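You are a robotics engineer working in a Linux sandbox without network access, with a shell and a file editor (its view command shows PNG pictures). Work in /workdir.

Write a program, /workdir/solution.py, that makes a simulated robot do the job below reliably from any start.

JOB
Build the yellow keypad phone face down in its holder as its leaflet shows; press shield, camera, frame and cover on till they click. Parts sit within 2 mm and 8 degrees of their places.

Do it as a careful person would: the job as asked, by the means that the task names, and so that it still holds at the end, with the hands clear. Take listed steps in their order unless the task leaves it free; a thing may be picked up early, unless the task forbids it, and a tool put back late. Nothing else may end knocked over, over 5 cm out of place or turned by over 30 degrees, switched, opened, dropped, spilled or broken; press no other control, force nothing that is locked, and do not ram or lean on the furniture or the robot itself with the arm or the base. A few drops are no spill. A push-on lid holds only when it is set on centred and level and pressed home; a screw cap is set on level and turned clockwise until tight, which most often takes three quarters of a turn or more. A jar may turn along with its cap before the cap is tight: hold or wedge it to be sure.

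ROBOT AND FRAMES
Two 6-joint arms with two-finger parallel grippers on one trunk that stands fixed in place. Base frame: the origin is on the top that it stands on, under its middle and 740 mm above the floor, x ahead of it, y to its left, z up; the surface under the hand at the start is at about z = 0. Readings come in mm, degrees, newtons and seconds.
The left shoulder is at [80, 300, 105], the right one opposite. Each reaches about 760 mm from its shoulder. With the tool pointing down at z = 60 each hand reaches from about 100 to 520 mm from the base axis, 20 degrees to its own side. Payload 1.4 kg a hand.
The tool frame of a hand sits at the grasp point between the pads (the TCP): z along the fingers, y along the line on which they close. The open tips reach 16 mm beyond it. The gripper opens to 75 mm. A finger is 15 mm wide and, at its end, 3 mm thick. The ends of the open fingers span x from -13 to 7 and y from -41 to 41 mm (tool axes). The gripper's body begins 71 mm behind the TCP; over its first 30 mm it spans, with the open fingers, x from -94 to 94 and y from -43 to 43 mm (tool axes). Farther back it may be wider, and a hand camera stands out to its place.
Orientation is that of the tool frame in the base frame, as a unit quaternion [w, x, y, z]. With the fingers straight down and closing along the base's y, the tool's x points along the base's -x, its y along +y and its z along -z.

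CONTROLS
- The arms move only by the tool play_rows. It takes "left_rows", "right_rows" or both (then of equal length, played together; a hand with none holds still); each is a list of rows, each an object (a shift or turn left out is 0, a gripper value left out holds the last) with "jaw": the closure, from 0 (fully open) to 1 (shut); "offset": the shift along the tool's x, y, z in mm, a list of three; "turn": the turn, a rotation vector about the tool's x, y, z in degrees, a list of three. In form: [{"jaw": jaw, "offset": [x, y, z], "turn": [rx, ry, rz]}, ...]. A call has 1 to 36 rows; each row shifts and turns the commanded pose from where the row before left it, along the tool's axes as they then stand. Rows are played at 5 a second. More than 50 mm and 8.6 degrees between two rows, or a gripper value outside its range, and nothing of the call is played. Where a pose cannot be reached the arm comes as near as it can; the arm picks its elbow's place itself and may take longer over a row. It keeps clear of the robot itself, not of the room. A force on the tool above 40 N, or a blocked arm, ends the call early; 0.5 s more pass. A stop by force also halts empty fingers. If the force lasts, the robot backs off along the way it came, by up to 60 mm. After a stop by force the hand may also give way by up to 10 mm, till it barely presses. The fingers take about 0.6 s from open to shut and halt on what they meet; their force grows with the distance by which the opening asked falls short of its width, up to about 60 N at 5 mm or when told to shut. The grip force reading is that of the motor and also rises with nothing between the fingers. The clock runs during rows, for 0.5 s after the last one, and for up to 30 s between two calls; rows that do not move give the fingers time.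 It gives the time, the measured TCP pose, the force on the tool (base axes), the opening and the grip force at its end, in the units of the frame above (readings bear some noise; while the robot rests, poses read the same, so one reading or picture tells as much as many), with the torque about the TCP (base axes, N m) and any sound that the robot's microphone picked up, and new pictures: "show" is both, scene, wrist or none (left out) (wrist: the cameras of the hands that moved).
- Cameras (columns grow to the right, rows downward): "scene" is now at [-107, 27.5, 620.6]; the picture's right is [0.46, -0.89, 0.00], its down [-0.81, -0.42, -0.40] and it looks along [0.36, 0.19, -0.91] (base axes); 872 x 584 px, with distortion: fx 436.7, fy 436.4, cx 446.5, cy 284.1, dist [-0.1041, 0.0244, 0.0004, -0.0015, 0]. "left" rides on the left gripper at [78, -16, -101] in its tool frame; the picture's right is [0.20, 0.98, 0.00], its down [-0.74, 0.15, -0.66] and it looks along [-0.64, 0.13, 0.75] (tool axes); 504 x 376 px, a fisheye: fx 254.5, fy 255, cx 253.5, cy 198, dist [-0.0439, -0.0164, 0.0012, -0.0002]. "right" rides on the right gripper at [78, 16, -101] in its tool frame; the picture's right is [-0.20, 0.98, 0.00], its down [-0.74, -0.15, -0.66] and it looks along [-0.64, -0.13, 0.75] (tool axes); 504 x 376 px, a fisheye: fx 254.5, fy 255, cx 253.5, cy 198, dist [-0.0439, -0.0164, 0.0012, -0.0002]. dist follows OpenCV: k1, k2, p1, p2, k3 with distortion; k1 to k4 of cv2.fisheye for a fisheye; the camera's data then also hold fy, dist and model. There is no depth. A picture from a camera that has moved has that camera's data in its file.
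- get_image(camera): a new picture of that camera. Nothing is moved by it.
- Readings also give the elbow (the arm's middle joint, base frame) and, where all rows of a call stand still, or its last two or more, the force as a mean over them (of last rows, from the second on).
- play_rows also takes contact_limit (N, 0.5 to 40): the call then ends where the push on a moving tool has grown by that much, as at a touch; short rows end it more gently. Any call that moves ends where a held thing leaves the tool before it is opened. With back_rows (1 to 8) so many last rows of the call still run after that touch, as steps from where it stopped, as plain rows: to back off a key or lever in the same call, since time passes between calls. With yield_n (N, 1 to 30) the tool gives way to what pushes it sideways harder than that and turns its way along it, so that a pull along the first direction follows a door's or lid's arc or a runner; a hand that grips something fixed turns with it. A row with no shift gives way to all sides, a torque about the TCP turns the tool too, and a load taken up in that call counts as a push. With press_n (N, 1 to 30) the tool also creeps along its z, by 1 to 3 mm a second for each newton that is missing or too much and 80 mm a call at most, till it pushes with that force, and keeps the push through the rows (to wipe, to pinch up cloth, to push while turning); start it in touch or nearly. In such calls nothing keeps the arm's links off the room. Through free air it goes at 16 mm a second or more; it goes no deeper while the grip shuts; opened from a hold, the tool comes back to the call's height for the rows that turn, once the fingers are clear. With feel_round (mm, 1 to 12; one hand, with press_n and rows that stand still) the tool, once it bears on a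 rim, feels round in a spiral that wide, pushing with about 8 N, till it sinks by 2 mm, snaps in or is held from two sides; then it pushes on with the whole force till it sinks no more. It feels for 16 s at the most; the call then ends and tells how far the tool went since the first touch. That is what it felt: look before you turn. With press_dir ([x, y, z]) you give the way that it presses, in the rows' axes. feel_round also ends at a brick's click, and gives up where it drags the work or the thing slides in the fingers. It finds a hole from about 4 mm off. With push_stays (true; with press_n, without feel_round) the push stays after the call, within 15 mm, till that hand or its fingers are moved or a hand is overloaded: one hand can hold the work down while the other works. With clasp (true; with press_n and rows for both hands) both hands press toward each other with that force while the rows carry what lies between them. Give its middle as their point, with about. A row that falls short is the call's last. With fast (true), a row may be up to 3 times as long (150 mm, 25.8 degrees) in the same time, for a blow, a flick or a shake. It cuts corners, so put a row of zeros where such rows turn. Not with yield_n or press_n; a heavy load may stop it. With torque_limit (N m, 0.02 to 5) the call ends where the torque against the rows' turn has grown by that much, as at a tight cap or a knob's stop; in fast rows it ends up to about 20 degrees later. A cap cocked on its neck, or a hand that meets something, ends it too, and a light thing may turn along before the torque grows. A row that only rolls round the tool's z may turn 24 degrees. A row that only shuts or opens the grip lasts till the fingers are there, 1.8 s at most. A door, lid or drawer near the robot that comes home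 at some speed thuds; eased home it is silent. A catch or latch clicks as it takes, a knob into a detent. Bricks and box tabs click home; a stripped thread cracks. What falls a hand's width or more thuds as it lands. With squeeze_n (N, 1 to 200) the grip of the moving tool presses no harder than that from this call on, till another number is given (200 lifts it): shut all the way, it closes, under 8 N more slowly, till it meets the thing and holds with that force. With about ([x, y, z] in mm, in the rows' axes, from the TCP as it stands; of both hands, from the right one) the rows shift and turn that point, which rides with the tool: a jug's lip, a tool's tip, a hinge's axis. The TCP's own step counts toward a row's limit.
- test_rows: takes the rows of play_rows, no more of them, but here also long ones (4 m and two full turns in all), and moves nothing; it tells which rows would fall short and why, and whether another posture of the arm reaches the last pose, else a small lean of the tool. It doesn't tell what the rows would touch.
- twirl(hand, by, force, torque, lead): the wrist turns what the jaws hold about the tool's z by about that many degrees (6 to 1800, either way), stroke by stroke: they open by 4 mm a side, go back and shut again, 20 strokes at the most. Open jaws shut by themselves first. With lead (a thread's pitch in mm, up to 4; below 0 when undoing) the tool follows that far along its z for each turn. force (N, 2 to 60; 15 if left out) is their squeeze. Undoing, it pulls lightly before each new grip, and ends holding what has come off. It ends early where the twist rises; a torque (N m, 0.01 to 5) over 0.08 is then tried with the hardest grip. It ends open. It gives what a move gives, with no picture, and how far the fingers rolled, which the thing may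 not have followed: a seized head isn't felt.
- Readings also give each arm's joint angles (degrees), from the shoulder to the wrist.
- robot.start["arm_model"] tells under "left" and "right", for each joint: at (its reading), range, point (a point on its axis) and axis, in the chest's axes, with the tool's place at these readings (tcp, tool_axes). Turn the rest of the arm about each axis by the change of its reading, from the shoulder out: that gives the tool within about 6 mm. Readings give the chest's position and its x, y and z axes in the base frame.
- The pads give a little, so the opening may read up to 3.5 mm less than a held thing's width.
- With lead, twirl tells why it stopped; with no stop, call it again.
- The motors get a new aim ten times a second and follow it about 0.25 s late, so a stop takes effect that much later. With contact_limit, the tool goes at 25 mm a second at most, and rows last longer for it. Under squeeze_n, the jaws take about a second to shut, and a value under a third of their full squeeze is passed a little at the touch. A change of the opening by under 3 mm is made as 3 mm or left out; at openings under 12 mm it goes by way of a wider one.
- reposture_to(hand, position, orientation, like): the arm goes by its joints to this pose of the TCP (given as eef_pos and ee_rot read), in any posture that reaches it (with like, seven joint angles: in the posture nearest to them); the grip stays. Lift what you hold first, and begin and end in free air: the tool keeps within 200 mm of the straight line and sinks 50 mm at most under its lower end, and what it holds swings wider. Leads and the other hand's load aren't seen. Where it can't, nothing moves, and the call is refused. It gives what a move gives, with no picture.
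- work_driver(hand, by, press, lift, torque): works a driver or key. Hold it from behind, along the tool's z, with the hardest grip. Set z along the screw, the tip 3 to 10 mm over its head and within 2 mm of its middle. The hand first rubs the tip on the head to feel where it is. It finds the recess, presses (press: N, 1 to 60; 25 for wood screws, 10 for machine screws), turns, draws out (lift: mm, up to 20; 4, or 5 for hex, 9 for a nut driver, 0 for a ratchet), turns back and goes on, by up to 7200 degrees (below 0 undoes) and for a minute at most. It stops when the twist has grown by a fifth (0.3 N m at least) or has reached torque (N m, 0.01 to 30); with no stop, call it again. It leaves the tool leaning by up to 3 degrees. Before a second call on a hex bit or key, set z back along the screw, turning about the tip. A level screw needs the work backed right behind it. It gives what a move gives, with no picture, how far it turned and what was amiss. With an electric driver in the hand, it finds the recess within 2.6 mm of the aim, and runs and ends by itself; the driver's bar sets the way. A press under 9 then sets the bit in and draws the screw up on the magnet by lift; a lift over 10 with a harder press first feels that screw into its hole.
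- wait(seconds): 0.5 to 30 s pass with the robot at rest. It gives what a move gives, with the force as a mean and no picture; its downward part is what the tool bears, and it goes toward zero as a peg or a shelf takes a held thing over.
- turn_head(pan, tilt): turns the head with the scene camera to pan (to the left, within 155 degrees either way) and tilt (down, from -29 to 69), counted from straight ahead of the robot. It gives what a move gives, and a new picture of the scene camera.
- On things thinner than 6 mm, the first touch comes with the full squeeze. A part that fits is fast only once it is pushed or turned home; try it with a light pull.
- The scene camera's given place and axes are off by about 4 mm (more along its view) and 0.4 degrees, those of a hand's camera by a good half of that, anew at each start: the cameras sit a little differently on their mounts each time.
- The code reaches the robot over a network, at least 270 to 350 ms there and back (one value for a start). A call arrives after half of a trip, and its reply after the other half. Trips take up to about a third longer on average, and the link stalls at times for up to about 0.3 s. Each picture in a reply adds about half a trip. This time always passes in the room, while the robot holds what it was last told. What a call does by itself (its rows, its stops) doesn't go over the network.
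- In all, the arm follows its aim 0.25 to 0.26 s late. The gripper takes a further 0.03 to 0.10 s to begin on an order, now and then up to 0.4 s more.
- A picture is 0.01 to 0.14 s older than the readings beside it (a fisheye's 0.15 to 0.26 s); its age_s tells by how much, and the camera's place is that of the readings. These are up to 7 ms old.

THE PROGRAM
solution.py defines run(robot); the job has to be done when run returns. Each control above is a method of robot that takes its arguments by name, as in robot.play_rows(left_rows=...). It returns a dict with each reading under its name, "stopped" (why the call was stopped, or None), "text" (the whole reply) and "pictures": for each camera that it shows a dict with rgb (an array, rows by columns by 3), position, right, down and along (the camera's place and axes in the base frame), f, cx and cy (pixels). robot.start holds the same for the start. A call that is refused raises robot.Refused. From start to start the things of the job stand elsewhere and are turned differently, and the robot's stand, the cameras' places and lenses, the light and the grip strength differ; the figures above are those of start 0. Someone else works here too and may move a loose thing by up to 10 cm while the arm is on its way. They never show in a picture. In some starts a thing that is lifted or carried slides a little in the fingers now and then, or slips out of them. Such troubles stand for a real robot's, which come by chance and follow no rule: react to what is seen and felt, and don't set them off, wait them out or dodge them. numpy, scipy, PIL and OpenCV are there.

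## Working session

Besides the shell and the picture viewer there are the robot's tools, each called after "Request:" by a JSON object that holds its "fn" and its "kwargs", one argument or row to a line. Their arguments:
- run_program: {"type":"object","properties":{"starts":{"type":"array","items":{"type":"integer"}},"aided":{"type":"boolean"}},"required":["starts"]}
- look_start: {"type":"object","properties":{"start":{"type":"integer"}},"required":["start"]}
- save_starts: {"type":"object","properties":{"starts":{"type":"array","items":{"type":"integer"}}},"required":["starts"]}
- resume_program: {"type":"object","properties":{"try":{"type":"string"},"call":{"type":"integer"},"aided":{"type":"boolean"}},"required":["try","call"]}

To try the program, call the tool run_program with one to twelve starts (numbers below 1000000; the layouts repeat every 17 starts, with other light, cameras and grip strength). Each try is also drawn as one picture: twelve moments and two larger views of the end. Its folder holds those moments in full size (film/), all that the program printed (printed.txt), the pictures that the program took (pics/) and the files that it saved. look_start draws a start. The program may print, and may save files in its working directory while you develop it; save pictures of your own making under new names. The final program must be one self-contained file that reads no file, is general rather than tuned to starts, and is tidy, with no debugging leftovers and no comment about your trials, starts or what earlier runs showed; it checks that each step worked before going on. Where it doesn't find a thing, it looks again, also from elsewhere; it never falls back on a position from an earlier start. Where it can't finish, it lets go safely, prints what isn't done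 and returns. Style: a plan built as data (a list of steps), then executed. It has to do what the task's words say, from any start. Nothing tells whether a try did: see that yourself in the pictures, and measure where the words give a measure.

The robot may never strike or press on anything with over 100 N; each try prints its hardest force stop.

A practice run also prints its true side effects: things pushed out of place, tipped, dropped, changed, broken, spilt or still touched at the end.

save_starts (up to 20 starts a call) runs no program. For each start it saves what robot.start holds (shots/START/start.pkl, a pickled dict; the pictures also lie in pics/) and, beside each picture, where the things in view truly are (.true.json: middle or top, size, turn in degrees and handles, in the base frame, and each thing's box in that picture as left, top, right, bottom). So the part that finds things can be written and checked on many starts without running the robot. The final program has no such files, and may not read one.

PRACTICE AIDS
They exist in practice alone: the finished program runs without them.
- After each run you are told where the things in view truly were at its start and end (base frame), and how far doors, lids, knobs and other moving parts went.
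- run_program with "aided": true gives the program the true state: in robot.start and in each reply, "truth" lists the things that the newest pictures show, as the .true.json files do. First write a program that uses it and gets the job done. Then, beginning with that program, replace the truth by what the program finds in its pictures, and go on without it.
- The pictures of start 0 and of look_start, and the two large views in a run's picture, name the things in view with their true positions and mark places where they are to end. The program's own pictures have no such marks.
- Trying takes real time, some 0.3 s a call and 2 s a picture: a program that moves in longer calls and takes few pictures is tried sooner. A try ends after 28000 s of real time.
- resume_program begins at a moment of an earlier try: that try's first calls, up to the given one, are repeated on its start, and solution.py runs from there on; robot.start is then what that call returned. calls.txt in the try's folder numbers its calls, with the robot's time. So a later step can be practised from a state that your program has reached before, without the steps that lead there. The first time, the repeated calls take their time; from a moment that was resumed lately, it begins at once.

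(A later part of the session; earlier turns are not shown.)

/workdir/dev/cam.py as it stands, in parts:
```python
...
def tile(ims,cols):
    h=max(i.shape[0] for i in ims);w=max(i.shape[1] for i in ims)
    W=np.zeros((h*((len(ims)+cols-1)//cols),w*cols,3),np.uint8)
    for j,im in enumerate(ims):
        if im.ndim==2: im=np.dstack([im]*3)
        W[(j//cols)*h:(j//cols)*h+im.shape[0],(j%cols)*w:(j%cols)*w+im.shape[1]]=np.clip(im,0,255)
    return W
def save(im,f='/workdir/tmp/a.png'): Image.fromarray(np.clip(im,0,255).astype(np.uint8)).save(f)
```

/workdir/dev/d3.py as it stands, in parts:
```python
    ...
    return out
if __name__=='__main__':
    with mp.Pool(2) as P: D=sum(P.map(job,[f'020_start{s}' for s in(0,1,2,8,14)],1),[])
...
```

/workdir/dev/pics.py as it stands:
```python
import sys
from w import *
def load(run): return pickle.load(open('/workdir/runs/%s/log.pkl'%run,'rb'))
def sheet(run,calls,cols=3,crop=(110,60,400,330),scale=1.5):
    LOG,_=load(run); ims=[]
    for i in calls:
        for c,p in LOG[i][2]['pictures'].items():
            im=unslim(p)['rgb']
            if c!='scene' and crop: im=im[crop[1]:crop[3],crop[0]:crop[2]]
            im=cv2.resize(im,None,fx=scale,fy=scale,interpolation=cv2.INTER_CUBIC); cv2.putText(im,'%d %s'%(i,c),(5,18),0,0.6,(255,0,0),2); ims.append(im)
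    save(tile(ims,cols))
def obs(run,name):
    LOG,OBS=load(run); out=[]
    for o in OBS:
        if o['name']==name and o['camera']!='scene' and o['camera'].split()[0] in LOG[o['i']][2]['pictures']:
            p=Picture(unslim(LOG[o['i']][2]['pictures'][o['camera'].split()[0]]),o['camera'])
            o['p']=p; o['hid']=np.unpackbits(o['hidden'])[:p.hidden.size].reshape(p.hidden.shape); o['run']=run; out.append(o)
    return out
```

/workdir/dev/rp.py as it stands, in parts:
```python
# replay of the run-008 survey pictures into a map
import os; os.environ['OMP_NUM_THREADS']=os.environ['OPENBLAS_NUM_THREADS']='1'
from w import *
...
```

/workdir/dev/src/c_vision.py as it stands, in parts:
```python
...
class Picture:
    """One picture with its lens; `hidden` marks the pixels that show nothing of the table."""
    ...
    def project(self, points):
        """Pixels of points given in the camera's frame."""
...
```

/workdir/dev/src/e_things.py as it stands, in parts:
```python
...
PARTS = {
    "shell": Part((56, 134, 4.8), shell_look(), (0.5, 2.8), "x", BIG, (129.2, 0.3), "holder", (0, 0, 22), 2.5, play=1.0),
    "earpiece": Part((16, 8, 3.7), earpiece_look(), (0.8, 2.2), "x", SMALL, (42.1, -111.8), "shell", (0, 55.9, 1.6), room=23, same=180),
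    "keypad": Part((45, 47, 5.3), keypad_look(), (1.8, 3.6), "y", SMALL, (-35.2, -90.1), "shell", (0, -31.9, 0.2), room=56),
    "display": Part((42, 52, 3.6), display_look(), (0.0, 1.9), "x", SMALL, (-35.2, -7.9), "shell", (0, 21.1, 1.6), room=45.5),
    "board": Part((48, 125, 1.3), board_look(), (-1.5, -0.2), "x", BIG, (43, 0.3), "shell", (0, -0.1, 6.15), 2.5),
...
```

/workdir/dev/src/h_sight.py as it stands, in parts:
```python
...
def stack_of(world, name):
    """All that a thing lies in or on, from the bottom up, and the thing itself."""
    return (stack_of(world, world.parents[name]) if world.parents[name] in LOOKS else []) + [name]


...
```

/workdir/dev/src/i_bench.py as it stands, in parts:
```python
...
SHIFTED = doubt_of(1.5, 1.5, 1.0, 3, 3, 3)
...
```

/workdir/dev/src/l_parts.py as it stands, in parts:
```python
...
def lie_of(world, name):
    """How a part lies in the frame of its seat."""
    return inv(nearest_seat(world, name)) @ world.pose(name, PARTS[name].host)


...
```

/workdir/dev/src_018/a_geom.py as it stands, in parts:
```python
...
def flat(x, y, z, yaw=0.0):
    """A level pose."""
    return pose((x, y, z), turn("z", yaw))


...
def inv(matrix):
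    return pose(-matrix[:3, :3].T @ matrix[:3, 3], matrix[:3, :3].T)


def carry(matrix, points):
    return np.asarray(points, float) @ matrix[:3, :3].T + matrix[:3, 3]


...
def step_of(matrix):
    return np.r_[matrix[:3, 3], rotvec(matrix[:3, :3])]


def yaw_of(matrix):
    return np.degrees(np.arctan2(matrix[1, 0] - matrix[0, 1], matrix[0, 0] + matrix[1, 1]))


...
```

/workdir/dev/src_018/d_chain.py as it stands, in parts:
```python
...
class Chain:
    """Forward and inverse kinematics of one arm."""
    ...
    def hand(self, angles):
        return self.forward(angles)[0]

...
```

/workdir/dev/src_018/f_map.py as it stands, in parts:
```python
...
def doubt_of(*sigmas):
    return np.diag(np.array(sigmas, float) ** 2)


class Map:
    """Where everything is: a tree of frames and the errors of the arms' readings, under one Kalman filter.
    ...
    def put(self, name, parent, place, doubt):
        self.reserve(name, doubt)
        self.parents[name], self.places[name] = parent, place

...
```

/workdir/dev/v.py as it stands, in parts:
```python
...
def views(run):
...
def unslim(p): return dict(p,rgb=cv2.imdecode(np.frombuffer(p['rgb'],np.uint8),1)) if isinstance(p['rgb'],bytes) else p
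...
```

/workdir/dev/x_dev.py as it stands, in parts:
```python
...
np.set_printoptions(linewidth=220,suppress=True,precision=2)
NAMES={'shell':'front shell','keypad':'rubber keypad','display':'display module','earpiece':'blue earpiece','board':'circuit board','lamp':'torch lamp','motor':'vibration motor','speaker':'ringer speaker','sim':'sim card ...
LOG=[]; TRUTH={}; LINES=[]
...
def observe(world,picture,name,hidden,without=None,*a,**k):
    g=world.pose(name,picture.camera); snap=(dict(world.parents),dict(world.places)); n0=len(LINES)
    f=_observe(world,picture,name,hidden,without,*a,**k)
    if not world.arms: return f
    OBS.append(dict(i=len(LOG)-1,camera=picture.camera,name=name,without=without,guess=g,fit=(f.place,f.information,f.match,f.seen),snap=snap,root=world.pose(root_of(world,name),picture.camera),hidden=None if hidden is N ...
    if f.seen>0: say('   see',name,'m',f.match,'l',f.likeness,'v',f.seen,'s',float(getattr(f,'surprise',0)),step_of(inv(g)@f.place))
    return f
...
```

```bash
cd /workdir/dev; python - <<'E'
from w import *
D=pickle.load(open('db/drives.pkl','rb'))
st=pickle.load(open('/workdir/shots/1/start.pkl','rb')); ch={s:Chain(st,s) for s in('left','right')}
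def mv(d): return (ch[d['side']].hand(d['new'])-ch[d['side']].hand(d['was']))[:3,3]
bins=[(0,45),(45,55),(55,65),(65,75),(75,85),(85,95),(95,110),(110,170)]
print('jaw rows')
for a,b in bins:
    E=[d for d in D if d['jaw'] and d['n']==2 and a<=d['new'][2]<b]
    if E: M=np.array([mv(d) for d in E]); print(a,b,len(E),'rms',np.sqrt((M**2).mean(0)),'max',np.abs(M).max(0),'mean z',M[:,2].mean().round(2))
print('trims without shoulder')
for a,b in bins:
    E=[d for d in D if not d['jaw'] and d['n']==4 and a<=d['new'][2]<b and np.abs(d['aims'][-1]-d['was']).max()<1.5 and abs(d['aims'][-1][1]-d['aims'][-2][1])<0.1 and np.abs(d['aims'][-1]-d['aims'][-2]).max()>0.1]
    if E: M=np.array([d['new']-d['was'] for d in E]); Z=np.array([mv(d)[2] for d in E]); print(a,b,len(E),'rms j0..2',np.sqrt((M**2).mean(0))[:3],'z rms %.2f'%np.sqrt((Z**2).mean()))
print('friction edges (aim - end) by direction, moves > 0.5 deg')
for j in range(6):
  for a,b in [(0,60),(60,75),(75,90),(90,110),(110,170)]:
    out=[]
    for s in(1,-1):
        v=[]
        for d in D:
            if d['n']>=4 and a<=d['new'][2]<b and abs(d['aims'][-1][j]-d['aims'][-2][j])>0.1 and s*(d['aims'][-2][j]-d['aims'][-1][j])>0 and 0.5<s*(d['new']-d['was'])[j] and d['pos'][2]>25: v.append(d['aims'][-2][j]-d['new'][j])
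        out.append('%4d %5.2f ±%.2f'%(len(v),np.median(v),1.48*np.median(np.abs(v-np.median(v)))) if v else '')
    print(j,a,b,out)
E
```

```text
jaw rows
0 45 6 rms [0.52 0.47 0.5 ] max [0.95 0.84 0.93] mean z 0.05
45 55 25 rms [0.7  1.37 0.63] max [1.97 6.17 1.7 ] mean z -0.05
55 65 28 rms [0.53 0.48 0.74] max [1.27 1.35 3.2 ] mean z 0.29
65 75 7 rms [0.27 0.39 0.24] max [0.42 0.74 0.5 ] mean z -0.07
75 85 10 rms [0.3  0.21 0.38] max [0.57 0.5  1.1 ] mean z -0.08
85 95 22 rms [0.28 0.36 0.32] max [0.56 1.1  1.1 ] mean z -0.08
95 110 19 rms [0.21 0.33 0.12] max [0.55 0.77 0.3 ] mean z -0.02
110 170 36 rms [0.25 0.61 0.18] max [0.65 3.37 0.72] mean z -0.05
trims without shoulder
0 45 14 rms j0..2 [0.05 0.35 0.92] z rms 2.34
45 55 131 rms j0..2 [0.07 0.08 0.28] z rms 1.08
55 65 286 rms j0..2 [0.06 0.05 0.18] z rms 0.77
65 75 42 rms j0..2 [0.07 0.05 0.12] z rms 0.60
75 85 31 rms j0..2 [0.11 0.03 0.07] z rms 0.35
85 95 61 rms j0..2 [0.06 0.04 0.05] z rms 0.22
95 110 34 rms j0..2 [0.08 0.03 0.05] z rms 0.31
110 170 16 rms j0..2 [0.09 0.12 0.04] z rms 0.40
friction edges (aim - end) by direction, moves > 0.5 deg
0 0 60 ['  29  0.38 ±0.06', '  45 -0.44 ±0.07']
0 60 75 ['   7  0.32 ±0.07', '   4 -0.37 ±0.04']
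0 75 90 ['  18  0.40 ±0.10', '  11 -0.39 ±0.10']
0 90 110 ['  13  0.29 ±0.14', '   8 -0.41 ±0.05']
0 110 170 ['   7  0.38 ±0.11', '  49 -0.41 ±0.17']
1 0 60 [' 138  0.84 ±0.32', ' 116 -1.00 ±0.37']
1 60 75 ['  20  0.76 ±0.27', '  23 -1.09 ±0.21']
1 75 90 ['  46  0.72 ±0.22', '  47 -0.95 ±0.20']
1 90 110 ['  28  0.64 ±0.14', '  44 -0.80 ±0.18']
1 110 170 ['  22  0.54 ±0.24', '  66 -0.41 ±0.24']
2 0 60 [' 115  0.04 ±0.50', ' 116 -0.51 ±0.48']
2 60 75 ['  27  0.35 ±0.25', '  16 -0.64 ±0.32']
2 75 90 ['  52  0.36 ±0.27', '  42 -0.56 ±0.27']
2 90 110 ['  54  0.38 ±0.24', '  11 -0.67 ±0.20']
2 110 170 ['  84  0.39 ±0.23', '  16 -0.76 ±0.23']
3 0 60 [' 132  0.22 ±0.35', ' 126 -0.22 ±0.37']
3 60 75 ['  23  0.25 ±0.27', '  31 -0.33 ±0.22']
3 75 90 ['  48  0.39 ±0.20', '  58 -0.43 ±0.17']
3 90 110 ['  14  0.42 ±0.18', '  51 -0.36 ±0.20']
3 110 170 ['  15  0.43 ±0.13', '  77 -0.44 ±0.23']
4 0 60 ['  40  0.53 ±0.09', '  34 -0.54 ±0.14']
4 60 75 ['   7  0.56 ±0.02', '   9 -0.47 ±0.13']
4 75 90 ['  10  0.57 ±0.09', '  13 -0.39 ±0.11']
4 90 110 ['   9  0.14 ±0.30', '   6 -0.49 ±0.19']
4 110 170 ['  41  0.11 ±0.27', '   8 -0.34 ±0.25']
5 0 60 ['  98  0.43 ±0.14', '  97 -0.49 ±0.12']
5 60 75 ['  24  0.43 ±0.17', '  17 -0.51 ±0.07']
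5 75 90 ['  58  0.49 ±0.11', '  49 -0.49 ±0.09']
5 90 110 ['  37  0.40 ±0.25', '  26 -0.55 ±0.14']
5 110 170 ['  43  0.34 ±0.22', '  29 -0.32 ±0.26']
```

```bash
cd /workdir/runs; awk -F'[][]' '$2>=118 && $2<=190' 020_start2/lines.txt | grep -v "   see" | grep -E "display|TROUBLE" | cut -c1-200 | head -60; cd ../dev; python - <<'E'
from pics import *
LOG,OBS=load('020_start2')
c=[i for i,(n,k,o) in enumerate(LOG) if i>5 and o['pictures'] and any(t['name']=='display module' for t in o.get('truth') or [])]
print(c)
ims=[]
for i in c:
    o=LOG[i][2]
    for cam,p in o['pictures'].items():
        if cam=='scene': continue
        P=Picture(unslim(p),cam); u=P.project(carry(inv(P.read),(500,-19,10))); im=unslim(p)['rgb']
        if 60<u[0]<440 and 40<u[1]<330:
            im=cv2.resize(cv2.getRectSubPix(im,(130,130),tuple(map(float,u))),None,fx=2.4,fy=2.4,interpolation=cv2.INTER_CUBIC); cv2.putText(im,'%d %s'%(i,cam),(5,18),0,0.6,(255,0,0),2); ims.append(im)
save(tile(ims[:10],5))
E
```

```text
[121] ===== fit display
[122]  scout [160.   200.44   0.  ] display [('play', 0.11, [258.0, 265.0, 16.0]), ('play', 0.07, [214.0, 296.0, 16.0])]
[123]  scout [310.   200.44   0.  ] display [('play', 0.28, [373.0, 178.0, 10.0]), ('play', 0.08, [373.0, 176.0, 5.0])]
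[123]  scout [310.   200.44   0.  ] display [('play', 0.38, [313.0, 169.0, 25.0]), ('play', 0.38, [315.0, 171.0, 20.0])]
[124]  scout [460.   200.44   0.  ] display [('play', 0.08, [410.0, 164.0, 9.0]), ('play', 0.08, [408.0, 166.0, 11.0])]
[124]  scout [460.   200.44   0.  ] display [('play', 0.15, [364.0, 163.0, 23.0]), ('play', 0.07, [404.0, 168.0, 22.0])]
[125]  scout [460.    50.44   0.  ] display [('play', 0.42, [494.0, -15.0, 14.0]), ('play', 0.13, [515.0, -25.0, 1.0])]
[125]  scout [460.    50.44   0.  ] display [('play', 0.11, [405.0, 173.0, 22.0]), ('play', 0.07, [403.0, 166.0, 37.0])]
[126]  scout [310.    50.44   0.  ] display [('play', 0.07, [274.0, 76.0, 2.0]), ('play', 0.06, [374.0, 161.0, 11.0])]
[126]  scout [310.    50.44   0.  ] display [('play', 0.32, [315.0, 172.0, 25.0]), ('play', 0.1, [316.0, 173.0, 20.0])]
[127]  scout [160.    50.44   0.  ] display [('play', 0.15, [272.0, 157.0, -1.0]), ('play', 0.05, [224.0, 159.0, 6.0])]
[129]  scout [160.   -99.56   0.  ] display [('play', 0.41, [262.0, -169.0, 3.0]), ('play', 0.36, [260.0, -169.0, 17.0])]
[130]  scout [310.   -99.56   0.  ] display [('play', 0.41, [251.0, -178.0, 6.0]), ('play', 0.36, [251.0, -179.0, -1.0])]
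[131]  scout [460.   -99.56   0.  ] display [('play', 0.3, [499.0, -18.0, 5.0]), ('play', 0.14, [493.0, -29.0, 15.0])]
[133]  scout [460.   350.44   0.  ] display [('play', 0.12, [392.0, 296.0, 12.0]), ('play', 0.09, [395.0, 297.0, 14.0])]
[134]  scout [310.   350.44   0.  ] display [('play', 0.22, [245.0, 453.0, 7.0]), ('play', 0.13, [245.0, 449.0, 8.0])]
[135]  scout [160.   350.44   0.  ] display [('play', 0.07, [225.0, 279.0, 3.0]), ('play', np.float32(0.05), [253.0, 455.0, 2.0])]
[138]  confirm display 0.61 [498.96 -19.73   8.95  32.29  -2.04 169.75] 21.54 3 [[500.0, -19.0, 10.0], [0.0, 20.0], 174.0, 23]
[141]  confirm display 0.32 [499.44 -21.     7.09  32.86   0.31 168.63] 22.00 3 [[500.0, -19.0, 10.0], [0.0, 20.0], 174.0, 23]
[145]  confirm display 0.26 [ 240.35 -166.48   19.4    -3.83   27.89   -2.99] 28.14 3 [[500.0, -19.0, 10.0], [0.0, 20.0], 174.0, 23]
[149]  confirm display 0.00 [313.44 169.25  25.32  12.58 -16.74   5.22] 20.93 3 [[500.0, -19.0, 10.0], [0.0, 20.0], 174.0, 23]
[150]  scout [150.   124.79   0.  ] display [('play', 0.09, [258.0, 159.0, 16.0]), ('play', 0.08, [224.0, 162.0, 6.0])]
[151]  scout [240.   124.79   0.  ] display [('play', 0.43, [322.0, 168.0, 11.0]), ('play', 0.08, [328.0, 171.0, 12.0])]
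[151]  scout [240.   124.79   0.  ] display [('play', 0.26, [320.0, 171.0, 20.0]), ('play', 0.12, [296.0, 159.0, 33.0])]
[152]  scout [380.   124.79   0.  ] display [('play', 0.21, [373.0, 167.0, 0.0]), ('play', 0.18, [374.0, 164.0, -1.0])]
[152]  scout [380.   124.79   0.  ] display [('play', 0.37, [310.0, 171.0, 23.0]), ('play', 0.24, [366.0, 161.0, 26.0])]
[153]  scout [460.   124.79   0.  ] display [('play', 0.24, [443.0, 70.0, 9.0]), ('play', np.float32(0.18), [444.0, 66.0, 1.0])]
[153]  scout [460.   124.79   0.  ] display [('play', 0.11, [404.0, 172.0, 25.0]), ('play', 0.08, [405.0, 170.0, 32.0])]
[154]  scout [460.   -25.21   0.  ] display [('play', 0.38, [489.0, -16.0, 18.0]), ('play', 0.19, [500.0, -21.0, 10.0])]
[155]  scout [380.   -25.21   0.  ] display [('play', np.float32(0.24), [450.0, 70.0, 2.0]), ('play', 0.18, [449.0, 72.0, 3.0])]
[156]  scout [240.   -25.21   0.  ] display [('play', 0.1, [316.0, -112.0, 4.0]), ('play', np.float32(0.07), [276.0, 76.0, -1.0])]
[157]  scout [150.   -25.21   0.  ] display [('play', 0.13, [237.0, -103.0, -0.0]), ('play', 0.1, [231.0, -92.0, 18.0])]
[159]  scout [ 150.   -150.21    0.  ] display [('play', 0.22, [223.0, -227.0, 15.0]), ('play', 0.19, [244.0, -255.0, 18.0])]
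[160]  scout [ 240.   -150.21    0.  ] display [('play', 0.36, [264.0, -168.0, 3.0]), ('play', 0.29, [232.0, -220.0, 26.0])]
[161]  scout [ 380.   -150.21    0.  ] display [('play', 0.18, [382.0, -243.0, 7.0]), ('play', 0.14, [349.0, -246.0, 5.0])]
[162]  scout [ 460.   -150.21    0.  ] display [('play', 0.17, [427.0, -205.0, 1.0]), ('play', np.float32(0.15), [351.0, -238.0, 6.0])]
[164]  scout [460.   274.79   0.  ] display [('play', 0.19, [371.0, 171.0, 6.0]), ('play', 0.08, [564.0, 262.0, 14.0])]
[164]  scout [460.   274.79   0.  ] display [('play', np.float32(0.1), [365.0, 180.0, 21.0]), ('play', 0.1, [405.0, 168.0, 26.0])]
[165]  scout [380.   274.79   0.  ] display [('play', 0.23, [372.0, 171.0, 5.0]), ('play', 0.08, [373.0, 170.0, 2.0])]
[165]  scout [380.   274.79   0.  ] display [('play', 0.1, [314.0, 171.0, 36.0]), ('play', 0.1, [313.0, 167.0, 30.0])]
[166]  scout [240.   274.79   0.  ] display [('play', 0.07, [218.0, 301.0, 16.0]), ('play', 0.05, [218.0, 305.0, 14.0])]
[166]  scout [240.   274.79   0.  ] display [('play', np.float32(0.25), [315.0, 173.0, 26.0]), ('play', 0.1, [289.0, 165.0, 21.0])]
[167]  scout [150.   274.79   0.  ] display [('play', 0.13, [259.0, 269.0, 17.0]), ('play', 0.07, [261.0, 272.0, 15.0])]
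[168]  scout [150.   424.79   0.  ] display [('play', np.float32(0.35), [263.0, 492.0, 18.0]), ('play', 0.14, [249.0, 315.0, 18.0])]
[169]  scout [240.   424.79   0.  ] display [('play', np.float32(0.16), [283.0, 463.0, 1.0]), ('play', 0.15, [247.0, 452.0, 9.0])]
[170]  scout [380.   424.79   0.  ] display [('play', 0.16, [283.0, 462.0, 8.0]), ('play', 0.11, [287.0, 460.0, 12.0])]
[171]  scout [460.   424.79   0.  ] display [('play', 0.32, [562.0, 390.0, 5.0]), ('play', 0.16, [560.0, 354.0, 12.0])]
[172]  scout [460.   574.79   0.  ] display [('play', 0.07, [371.0, 574.0, 17.0]), ('play', 0.06, [380.0, 580.0, 4.0])]
[173]  scout [380.   574.79   0.  ] display [('play', 0.06, [366.0, 571.0, 21.0]), ('play', 0.05, [377.0, 581.0, 3.0])]
[174]  scout [240.   574.79   0.  ] display [('play', 0.22, [280.0, 462.0, 12.0]), ('play', np.float32(0.09), [221.0, 534.0, 2.0])]
[175]  scout [150.   574.79   0.  ] display [('play', np.float32(0.12), [225.0, 573.0, 9.0]), ('play', 0.05, [219.0, 536.0, 9.0])]
[178]  confirm display 0.00561857 [303.36 188.07  -0.4   -0.52  -0.91 -89.82] 0.94 3 [[500.0, -19.0, 10.0], [0.0, 20.0], 174.0, 23]
[181]  confirm display 0.63 [498.95 -19.75   9.14  31.5   -2.03 169.91] 21.01 3 [[500.0, -19.0, 10.0], [0.0, 20.0], 174.0, 23]
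[184]  confirm display 0.31 [499.74 -21.32   7.55  33.66  -0.1  169.15] 22.46 3 [[500.0, -19.0, 10.0], [0.0, 20.0], 174.0, 23]
[188]  confirm display 0.30 [ 245.31 -167.99   25.89  -23.64  -19.99   -8.01] 30.93 3 [[500.0, -19.0, 10.0], [0.0, 20.0], 174.0, 23]
[6, 7, 8, 9, 10, 11, 12, 13, 14, 15, 17, 18, 19, 20, 22, 23, 24, 25, 29, 30, 31, 33, 34, 35, 36, 37, 38, 42, 43, 44, 45, 46, 47, 48, 49, 51, 52, 54, 55, 56, 57, 58, 59, 60, 61, 62, 63, 64, 65, 66, 67, 69, 70, 71, 72, 73, 74, 75, 76, 77, 78, 79, 80, 81, 82, 83, 84, 85, 86, 87, 88, 89, 90, 91, 92, 93, 94, 98, 99, 100, 101, 102, 103, 104, 105, 106, 108, 109, 110, 111, 112, 113, 114, 115, 119, 120, 121, 122, 123, 124, 125, 126, 127, 129, 130, 131, 133, 134, 135, 136, 137, 138, 139, 140, 141, 143, 144, 145, 147, 148, 149, 150, 151, 152, 153, 154, 155, 156, 157, 159, 160, 161, 162, 164, 165, 166, 167, 168, 169, 170, 171, 172, 173, 174, 175, 176, 177, 178, 179, 180, 181, 182, 183, 184, 186, 187, 188]
```

View /workdir/tmp/a.png

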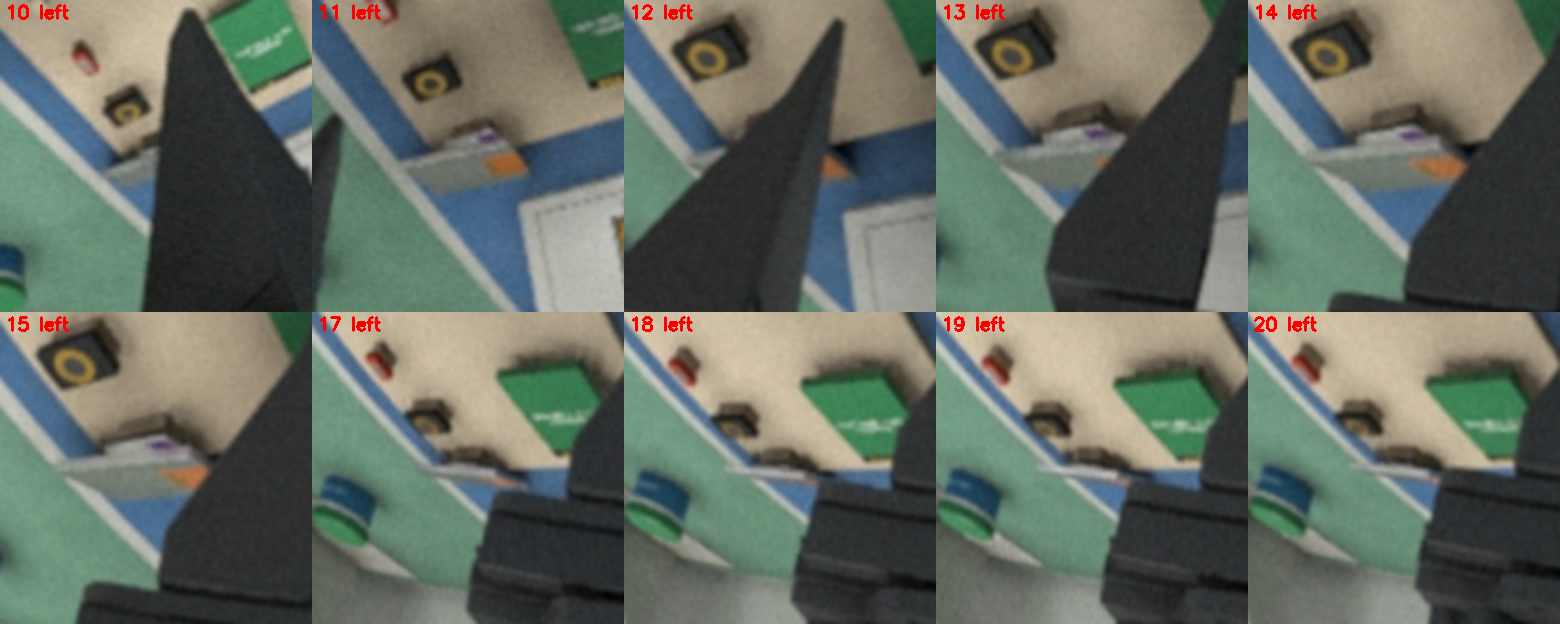

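```bash
cd /workdir/runs; awk -F'[][]' '$2>=262 && $2<=420' 020_start8/lines.txt | grep -v "   see" | grep -v scout | cut -c1-200 | head -50; cd ../dev; cat > look.py <<'E'
from pics import *
def around(run,calls,point,size=110,scale=2.8,cols=5):
    LOG,OBS=load(run); ims=[]
    for i in calls:
        for cam,p in LOG[i][2]['pictures'].items():
            P=Picture(unslim(p),cam); u=P.project(carry(inv(P.read),point)); im=unslim(p)['rgb']
            if 20<u[0]<im.shape[1]-20 and 20<u[1]<im.shape[0]-20:
                im=cv2.resize(cv2.getRectSubPix(im,(size,size),tuple(map(float,u))),None,fx=scale,fy=scale,interpolation=cv2.INTER_CUBIC); cv2.putText(im,'%d %s'%(i,cam),(5,18),0,0.6,(255,0,0),2); ims.append(im)
    save(tile(ims[:15],cols))
if __name__=='__main__': around(sys.argv[1],eval(sys.argv[2]),eval(sys.argv[3]),*map(eval,sys.argv[4:]))
E
python look.py 020_start8 "range(266,285)" "(471,-354,10)"
```

```text
[262]   press 8 [-0.74  0.13 -0.37 -0.84 -0.67  0.21] [-0.8, -0.1, 8.0] []
[263]   press 14 [-1.   -0.08 -0.83 -0.88 -0.62  0.18] [0.3, -0.1, 12.7] []
[264]   press 20 [-0.68 -0.38 -2.25 -1.16 -0.27  0.16] [0.9, 0.0, 19.3] ['heard: snap']
[266] PRESSED camera True
[266] ===== fit shield
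[274]  confirm shield 0.64 [ 470.7  -355.83    8.98    2.48   31.72 -176.26] 20.46 3 [[471.0, -355.0, 11.0], [4.0, 18.0], 1.0, 30]
[277]  confirm shield 0.72 [ 470.53 -355.8     9.73    6.41   44.79 -172.19] 29.44 3 [[471.0, -355.0, 11.0], [4.0, 18.0], 1.0, 30]
[277]  FOUND shield small rack [ 470.36 -356.08   10.04    6.42   44.78 -172.18] [[471.0, -355.0, 11.0], [4.0, 18.0], 1.0, 30]
[277] right shield kind (0, 90) hold [ 0.   0.9  0.9  0.   0.  90. ] open 38 clear 1.27 to board [ 7.  33.2  1.2  0.   0.   0. ] cost 17.86
[280]   feel shield 13.81
[288] TROUBLE the right arm stopped short: out of reach
[290] right shield kind (0, 90) hold [ 0.    0.9   1.34  0.    0.   90.  ] open 38 clear 0.30 to board [ 7.  33.2  1.2  0.   0.   0. ] cost 22.21
[294]   feel shield -1.54
[294]   pick err [-3.09  1.48 -0.57  1.27  0.32 -0.15]
[296]   in hand [-0.57 -0.13 -1.03 -0.02 19.06  0.3 ] 25.60
[296] TROUBLE the right hand cannot get there
[311]  confirm shield 0.90 [ 290.55 -310.67   12.61  -10.8   -22.37   79.84] 22.85 3 [[290.0, -309.0, 15.0], [9.0, 21.0], 83.0, 16]
[314]  confirm shield 0.82 [ 289.86 -310.9    13.1    -5.88  -13.83   80.74] 13.80 3 [[290.0, -309.0, 15.0], [9.0, 21.0], 83.0, 16]
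[314]  FOUND shield small rack [ 289.71 -310.95   13.5    -0.13   -0.3    81.16] [[290.0, -309.0, 15.0], [9.0, 21.0], 83.0, 16]
[314] right shield kind (1, 270) hold [ -0.9   0.    0.9   0.    0.  180. ] open 30 clear 0.87 to board [ 7.  33.2  1.2  0.   0.   0. ] cost 9.03
[321]   feel shield 1.84
[321]   pick err [-8.92  1.37 -0.5  -0.28  2.88 -0.16]
[322] TROUBLE the fingers did not close on the shield
[325] right shield kind (0, 270) hold [ -0.   -0.9   0.9  -0.   -0.  -90. ] open 38 clear 7.26 to board [  7.   33.2   1.2   0.    0.  180. ] cost 14.52
[341]   pick err [-9.29  0.84 -2.37  0.09  0.71 -0.  ]
[342] TROUBLE the fingers did not close on the shield
[344] right shield kind (1, 90) hold [0.9 0.  0.9 0.  0.  0. ] open 30 clear 1.61 to board [  7.   33.2   1.2   0.    0.  180. ] cost 19.35
[345] TROUBLE the shield has shifted
[347] right shield kind (1, 90) hold [0.9 0.  0.9 0.  0.  0. ] open 30 clear 8.26 to board [  7.   33.2   1.2   0.    0.  180. ] cost 20.31
[363]   pick err [-9.61 -0.1  -0.49  0.53  2.32  0.06]
[364] TROUBLE the fingers did not close on the shield
[366] right shield kind (1, 270) hold [ -0.9   0.    0.9   0.    0.  180. ] open 30 clear 7.69 to board [ 7.  33.2  1.2  0.   0.   0. ] cost 24.07
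[382]   pick err [-9.84  2.26  0.69  0.07  2.42  0.4 ]
[383] TROUBLE the fingers did not close on the shield
[385] right shield kind (0, 270) hold [ -0.    -0.9    1.19  -0.    -0.   -90.  ] open 38 clear 0.30 to board [  7.   33.2   1.2   0.    0.  180. ] cost 32.53
[392]   feel shield -4.59
[402]   pick err [-6.94  1.   -0.87  0.73  2.06 -0.14]
[404] TROUBLE the right arm stopped short: stopped in row 4 (right hand): the held thing left the tool; the commanded pose is now the measured one
[410]  confirm shield 0.34 [ 242.27 -398.75   17.14    6.37   12.88    2.71] 14.37 3 [[266.0, -308.0, 12.0], [6.0, 18.0], 82.0, 152]
[413]  confirm shield 0.28 [ 240.14 -400.39   14.64   15.3   -18.92   64.15] 23.06 3 [[266.0, -308.0, 12.0], [6.0, 18.0], 82.0, 152]
[420]  confirm shield 0.11 [ 329.34 -465.44   16.84  -31.     -0.78   34.13] 30.54 3 [[266.0, -308.0, 12.0], [6.0, 18.0], 82.0, 152]
```

View /workdir/tmp/a.png

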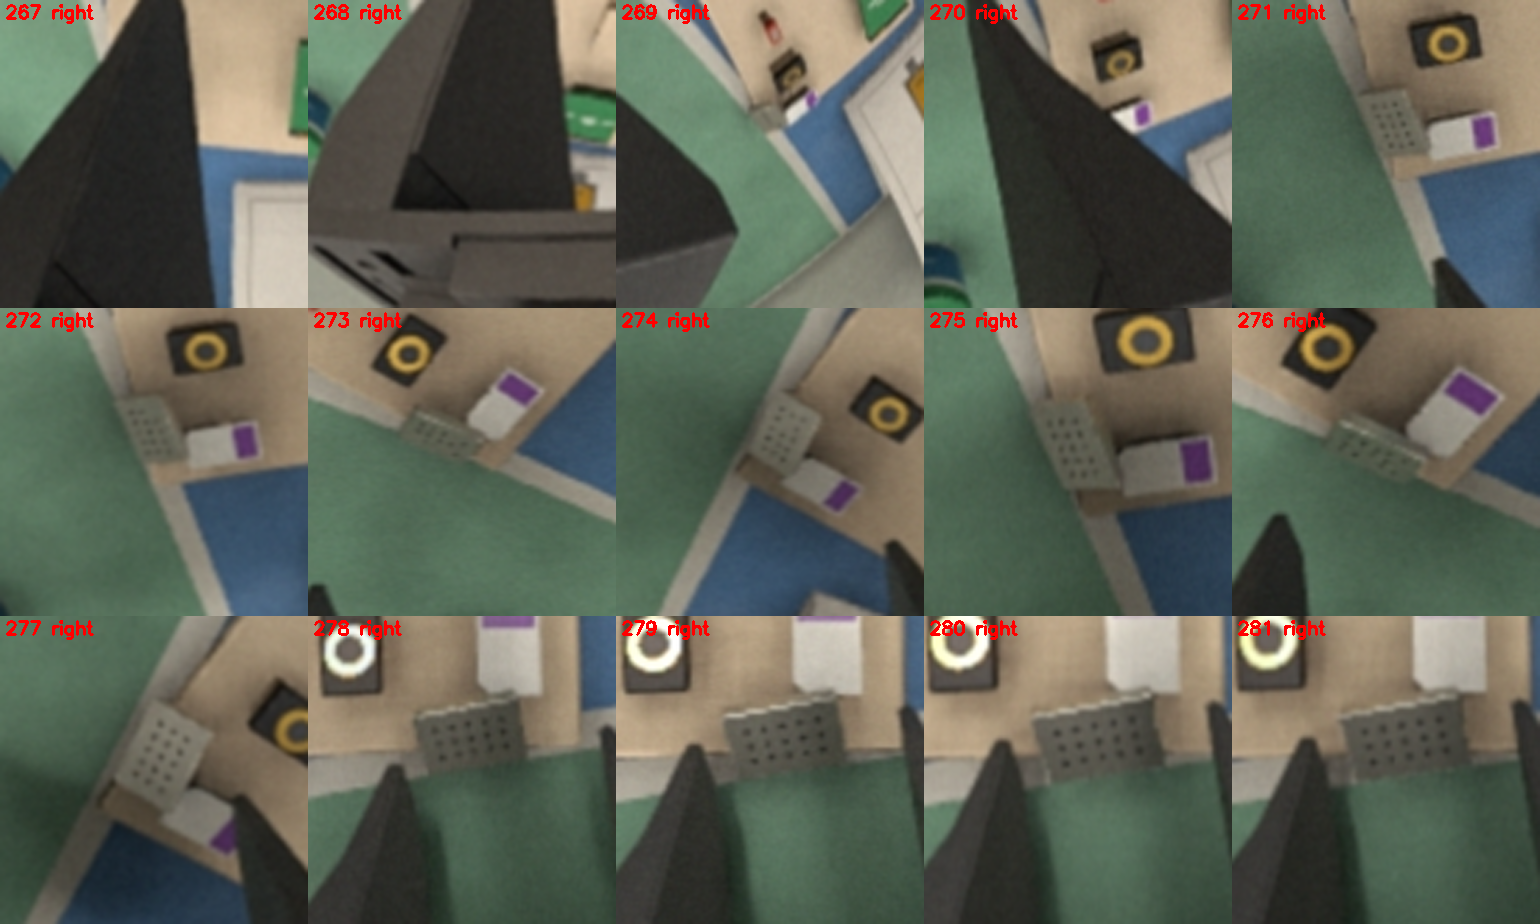

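```bash
cd /workdir/dev; cat > ins0.py <<'E'
# extracts the inspections of runs into small files
from pics import *
import re,ast
for run in sys.argv[1:]:
    LOG,OBS=load(run); out=[]
    for l in open(f'/workdir/runs/{run}/lines.txt'):
        m=re.match(r'\[(\d+)\] RESULT (\w+) (\[.*?\]) (\d) (.*)',l)
        if not m: continue
        i,name=int(m[1]),m[2]; views=[]
        for k in(i-2,i-1,i):
            o=[o for o in OBS if o['i']==k and o['name']==name]
            if o and o[-1]['hidden'] is not None:
                o=o[-1]; side=o['camera'].split()[0]
                views.append(dict(pic=LOG[k][2]['pictures'][side],camera=o['camera'],hidden=o['hidden'],root=o['root'],snap=o['snap'],width=LOG[k][2][side+'_width']))
        out.append(dict(run=run,i=i,name=name,old=m[3],truth=ast.literal_eval(m[5]),views=views))
    pickle.dump(out,open(f'db/ins_{run}.pkl','wb')); print(run,len(out)); del LOG,OBS
E
python ins0.py 020_start0 020_start1 020_start2 020_start8 020_start14; grep -h RESULT ../runs/01[5-8]*/lines.txt | awk '{print}' | grep -vE " 0\]$" | cut -c1-170; python -c "
from pics import *
LOG,OBS=load('018_start0'); print(OBS[50].keys())"
```

```text
020_start0 20
020_start1 35
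020_start2 3
020_start8 12
020_start14 24
[59] RESULT earpiece [0. 0. 0. 0. 0. 0.] [[400.0, 164.0, 40.0], [37.0, 42.0], -89.0, 3]
[128] RESULT board [ 0.7  -1.52 -0.14 -1.07  0.1   0.86] [[343.0, -131.0, 29.0], [22.0, 35.0], -89.0, 5]
[152] RESULT camera [-0.3  -0.86 -0.21  0.13 -0.01 -0.26] [[391.0, -129.0, 27.0], [24.0, 31.0], -90.0, 20]
[163] RESULT camera [-0.32 -1.11 -0.27  0.22  0.   -0.35] [[391.0, -129.0, 27.0], [24.0, 31.0], -90.0, 20]
[193] RESULT shield [ 1.76  2.05 -0.35  0.09 -0.14  0.94] [[377.0, -140.0, 28.0], [25.0, 31.0], -88.0, 4]
[219] RESULT motor [-1.69 -0.54 -0.27 -0.35 -0.14  1.89] [[373.0, -114.0, 30.0], [25.0, 34.0], -86.0, 16]
[245] RESULT lamp [-0.69 -0.31 -0.09  0.06  0.05 -0.5 ] [[394.0, -116.0, 28.0], [24.0, 32.0], -94.0, 20]
[94] RESULT keypad [-0.73 -0.28  0.71  0.42  2.83  0.09] 3 [[313.0, 171.0, 26.0], [22.0, 29.0], -90.0, 2]
[68] RESULT earpiece [  0.27  -2.05   0.23 -12.35   0.6    4.94] 3 [[398.0, 169.0, 27.0], [24.0, 30.0], -86.0, 19]
[88] RESULT keypad [ 0.12  0.16  1.14  2.37 -0.54 -0.26] 3 [[314.0, -130.0, 25.0], [22.0, 29.0], -90.0, 2]
[376] RESULT speaker [-1.43  0.52  0.96  0.08  4.48 -2.19] 3 [[293.0, 170.0, 32.0], [29.0, 36.0], -90.0, 5]
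[283] RESULT motor [ 0.2  -0.56  1.83 -2.07 -1.57 -1.39] 3 [[377.0, -14.0, 32.0], [29.0, 35.0], -90.0, 10]
[364] RESULT speaker [ 0.88  0.19  1.55  0.03 -2.68  0.32] 3 [[292.0, -34.0, 32.0], [29.0, 36.0], -90.0, 5]
[65] RESULT earpiece [ 0.18 -0.73  1.02 -8.62  2.68 -5.5 ] 3 [[400.0, -30.0, 27.0], [24.0, 30.0], -98.0, 18]
[138] RESULT board [ 0.21 -0.44  1.44  0.56  0.17 -0.08] 3 [[345.0, -30.0, 30.0], [28.0, 33.0], -90.0, 1]
[224] RESULT shield [ 3.1  -0.98  2.21 -0.49 -3.19  0.24] 3 [[378.0, -41.0, 32.0], [29.0, 35.0], -90.0, 5]
[239] RESULT shield [ 3.65 -0.62  1.33 -0.22 -4.07  0.36] 3 [[378.0, -41.0, 32.0], [29.0, 35.0], -90.0, 5]
[259] RESULT motor [ 0.44 -1.48  1.44 -5.49 -1.63  1.67] 3 [[377.0, -15.0, 32.0], [29.0, 36.0], -89.0, 7]Traceback (most recent call last):
  File "<string>", line 3, in <module>
    LOG,OBS=load('018_start0'); print(OBS[50].keys())
                                      ~~~^^^^
IndexError: list index out of range
```

```bash
cd /workdir/dev; python - <<'E'
from pics import *
for r in('017_start0','017_start11','016_start0'):
    LOG,OBS=load(r); print(r,len(LOG),len(OBS),OBS and list(OBS[-1].keys()))
E
python ins0.py 017_start0 017_start11 017_start12 017_start3 017_start7 017_start9 2>&1 | tail -7
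cat > ins1.py <<'E'
import os; os.environ['OMP_NUM_THREADS']=os.environ['OPENBLAS_NUM_THREADS']='1'
from w import *
import multiprocessing as mp,sys
cv2.setNumThreads(1)
def say(*a): pass
def evaluate(e):
    name=e['name']; part=PARTS[name]
    if len(e['views'])<2: return None
    parents,places=e['views'][-1]['snap']; W=Map(); W.put('holder',None,np.eye(4),np.zeros((6,6)))
    def add(host):
        for n,p in parents.items():
            if p==host:
                P=PARTS[n]; spin=np.round(yaw_of(places[n])/P.same)*P.same
                proud=P.proud*(n==name)
                if n==name:
                    tilt=np.degrees(TILT/np.array(P.size[1::-1]))
                    W.put(n,host,flat(*P.seat[:2],P.seat[2]+proud,spin),doubt_of(1,1,1,*tilt,2*np.degrees(1.2/max(P.size[:2]))))
                else: W.put(n,host,flat(*places[n][:2,3],P.seat[2],yaw_of(places[n])),doubt_of(.3,.3,.03,.02,.02,.3))
                add(n)
    add('holder'); res=[]
    for v in e['views']:
        p=Picture(unslim(v['pic']),v['camera']); hid=np.unpackbits(v['hidden'])[:p.hidden.size].reshape(p.hidden.shape)
        W.put(v['camera'],None,inv(v['root']),doubt_of(.7,.7,.7,.25,.25,.25))
        st=stack_of(W,name)
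        for lo,up in zip(st,st[1:]): observe(W,p,lo,hid,without=up)
        f=observe(W,p,name,hid,slack=SHIFTED); res.append((f.match,f.likeness))
    lie=step_of(lie_of(W,name)); lie[2]-=part.proud
    return e['run'],e['i'],name,lie,np.mean(res,0),e['truth'],e['old']
TILT=float(sys.argv[1]) if len(sys.argv)>1 else 1.2
if __name__=='__main__':
    E=sum((pickle.load(open(f,'rb')) for f in sorted(glob.glob('db/ins_*.pkl'))),[])
    with mp.Pool(2) as P: R=[r for r in P.map(evaluate,E,4) if r]
    pickle.dump(R,open('db/insres.pkl','wb'))
    for n in PARTS:
        G=[r for r in R if r[2]==n and r[5][3]==0]; 
        if G: A=np.array([r[3] for r in G]); print(n,len(G),'mean',A.mean(0),'sd',A.std(0),'max z %.2f'%A[:,2].max(),'max xy %.2f'%np.abs(A[:,:2]).max(),np.mean([r[4] for r in G],0))
        for r in R:
            if r[2]==n and r[5][3]!=0: print('     BAD',r[0],r[1],r[3],r[4],r[5][1:])
E
time python ins1.py
```

```text
017_start0 473 923 ['i', 'camera', 'name', 'without', 'guess', 'fit', 'snap', 'root', 'hidden']
017_start11 479 931 ['i', 'camera', 'name', 'without', 'guess', 'fit', 'snap', 'root', 'hidden']
016_start0 115 154 ['i', 'camera', 'name', 'without', 'guess', 'fit', 'snap', 'root', 'hidden']
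017_start0 17
017_start11 17
017_start12 0
017_start3 17
017_start7 10
017_start9 17
shell 14 mean [ 0.04 -0.2   0.14 -0.19 -0.15 -0.06] sd [0.21 0.31 0.28 0.15 0.2  0.14] max z 0.83 max xy 0.73 [0.86 0.76]
earpiece 13 mean [-0.03 -0.23  0.34  0.48  0.22  0.14] sd [0.18 0.29 0.13 3.57 0.83 0.56] max z 0.62 max xy 0.67 [0.94 0.83]
     BAD 017_start7 65 [ 0.24 -0.73  0.93 -4.57  2.28 -6.25] [0.85 0.69] [[24.0, 30.0], -98.0, 18]
     BAD 020_start8 108 [0.02 1.01 1.26 5.64 0.27 1.45] [0.95 0.84] [[24.0, 30.0], -89.0, 17]
     BAD 020_start8 120 [ 0.04  0.99  1.24  5.44 -0.85  1.09] [0.95 0.84] [[24.0, 30.0], -89.0, 17]
keypad 13 mean [ 0.04 -0.09 -0.1  -0.04 -0.31 -0.04] sd [0.18 0.16 0.11 0.28 0.39 0.15] max z 0.09 max xy 0.34 [0.96 0.93]
     BAD 020_start1 99 [-0.52  0.09  0.81 -0.09  1.3  -0.15] [0.96 0.94] [[22.0, 29.0], -90.0, 2]
display 13 mean [ 0.12 -0.11  0.01  0.11 -0.13  0.05] sd [0.14 0.24 0.35 0.24 0.24 0.19] max z 0.35 max xy 0.50 [0.91 0.77]
board 8 mean [-0.06  0.29 -0.03 -0.51 -0.24  0.1 ] sd [0.16 0.39 0.33 0.34 0.31 0.19] max z 0.55 max xy 0.95 [0.88 0.65]
     BAD 017_start7 138 [ 0.11  0.27  0.73  0.29 -0.27 -0.06] [0.89 0.67] [[28.0, 33.0], -90.0, 1]
camera 14 mean [ 0.03 -0.26 -0.04 -1.09 -1.47 -0.03] sd [0.21 0.36 0.71 5.   2.33 2.06] max z 1.16 max xy 0.76 [0.88 0.54]
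shield 11 mean [-0.08 -0.1  -0.25 -0.23  0.13  0.09] sd [0.24 0.27 0.58 0.57 0.72 0.5 ] max z 0.54 max xy 0.52 [0.95 0.88]
     BAD 017_start7 224 [ 3.18 -1.05  0.46 -0.12 -3.9   0.29] [0.95 0.81] [[29.0, 35.0], -90.0, 5]
     BAD 017_start7 239 [ 3.59 -0.68 -0.34  0.6  -3.87  0.58] [0.96 0.9 ] [[29.0, 35.0], -90.0, 5]
motor 25 mean [0.13 0.07 0.41 0.34 0.39 0.11] sd [0.29 0.29 0.14 0.51 1.3  0.45] max z 0.72 max xy 0.57 [0.95 0.85]
     BAD 017_start11 283 [ 0.18 -0.25  0.85  1.87 -1.43 -0.49] [0.96 0.88] [[29.0, 35.0], -90.0, 10]
     BAD 017_start7 259 [ 0.19 -1.32  1.03 -2.75  1.73  1.99] [0.95 0.83] [[29.0, 36.0], -89.0, 7]
     BAD 020_start1 385 [-0.21  1.77  1.69  4.91  1.2  -0.77] [0.93 0.83] [[29.0, 38.0], -89.0, 18]
     BAD 020_start1 646 [-0.27  1.54  1.77  5.55  1.9  -1.6 ] [0.94 0.83] [[29.0, 38.0], -89.0, 18]
     BAD 020_start14 300 [ 0.21 -1.38  1.15 -5.18  1.11  3.32] [0.94 0.85] [[29.0, 36.0], -86.0, 7]
     BAD 020_start14 341 [ 0.31 -0.53  0.91 -4.26 -0.54  1.71] [0.95 0.86] [[29.0, 35.0], -88.0, 5]
     BAD 020_start14 588 [ 0.03 -0.18  0.9  -3.45  1.48  1.85] [0.96 0.87] [[29.0, 35.0], -88.0, 5]
lamp 17 mean [ 0.09 -0.02  0.64  0.33 -0.53 -0.15] sd [0.22 0.38 0.13 1.18 1.54 0.75] max z 0.86 max xy 0.60 [0.96 0.79]
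     BAD 020_start1 898 [-0.91  0.89  1.77  2.98  2.38 -9.78] [0.93 0.81] [[29.0, 36.0], 170.0, 15]
     BAD 020_start1 1048 [ 0.55  0.84  1.69  1.66 -1.47  9.84] [0.93 0.81] [[29.0, 35.0], -172.0, 16]
sim 4 mean [ 0.21 -0.03  0.08  1.41  0.62  0.27] sd [0.08 0.11 0.14 1.14 0.72 0.7 ] max z 0.25 max xy 0.32 [0.94 0.75]
speaker 2 mean [ 0.    0.03  0.13 -0.5   0.22  1.53] sd [0.07 0.34 0.12 0.32 0.72 0.01] max z 0.25 max xy 0.37 [0.95 0.79]
     BAD 017_start0 376 [-1.87  0.4   0.4   0.    4.01 -0.99] [0.91 0.7 ] [[29.0, 36.0], -90.0, 5]
     BAD 017_start11 364 [ 1.02 -0.03  0.54 -0.7  -2.98  0.56] [0.95 0.76] [[29.0, 36.0], -90.0, 5]
frame 8 mean [-0.18  0.38 -0.44 -0.07 -0.08 -0.18] sd [0.35 0.35 0.51 0.27 0.43 0.19] max z 0.81 max xy 0.97 [0.89 0.55]
battery 4 mean [ 0.02  0.05  0.02 -0.52 -0.52  0.03] sd [0.16 0.12 0.15 0.07 0.46 0.18] max z 0.22 max xy 0.29 [0.89 0.64]
cover 8 mean [-0.23  0.1  -0.4  -0.11 -0.07 -0.34] sd [0.53 0.49 0.91 0.29 0.46 0.39] max z 1.22 max xy 1.47 [0.91 0.79]
real	3m39.013s
user	6m59.744s
sys	0m6.877s
```

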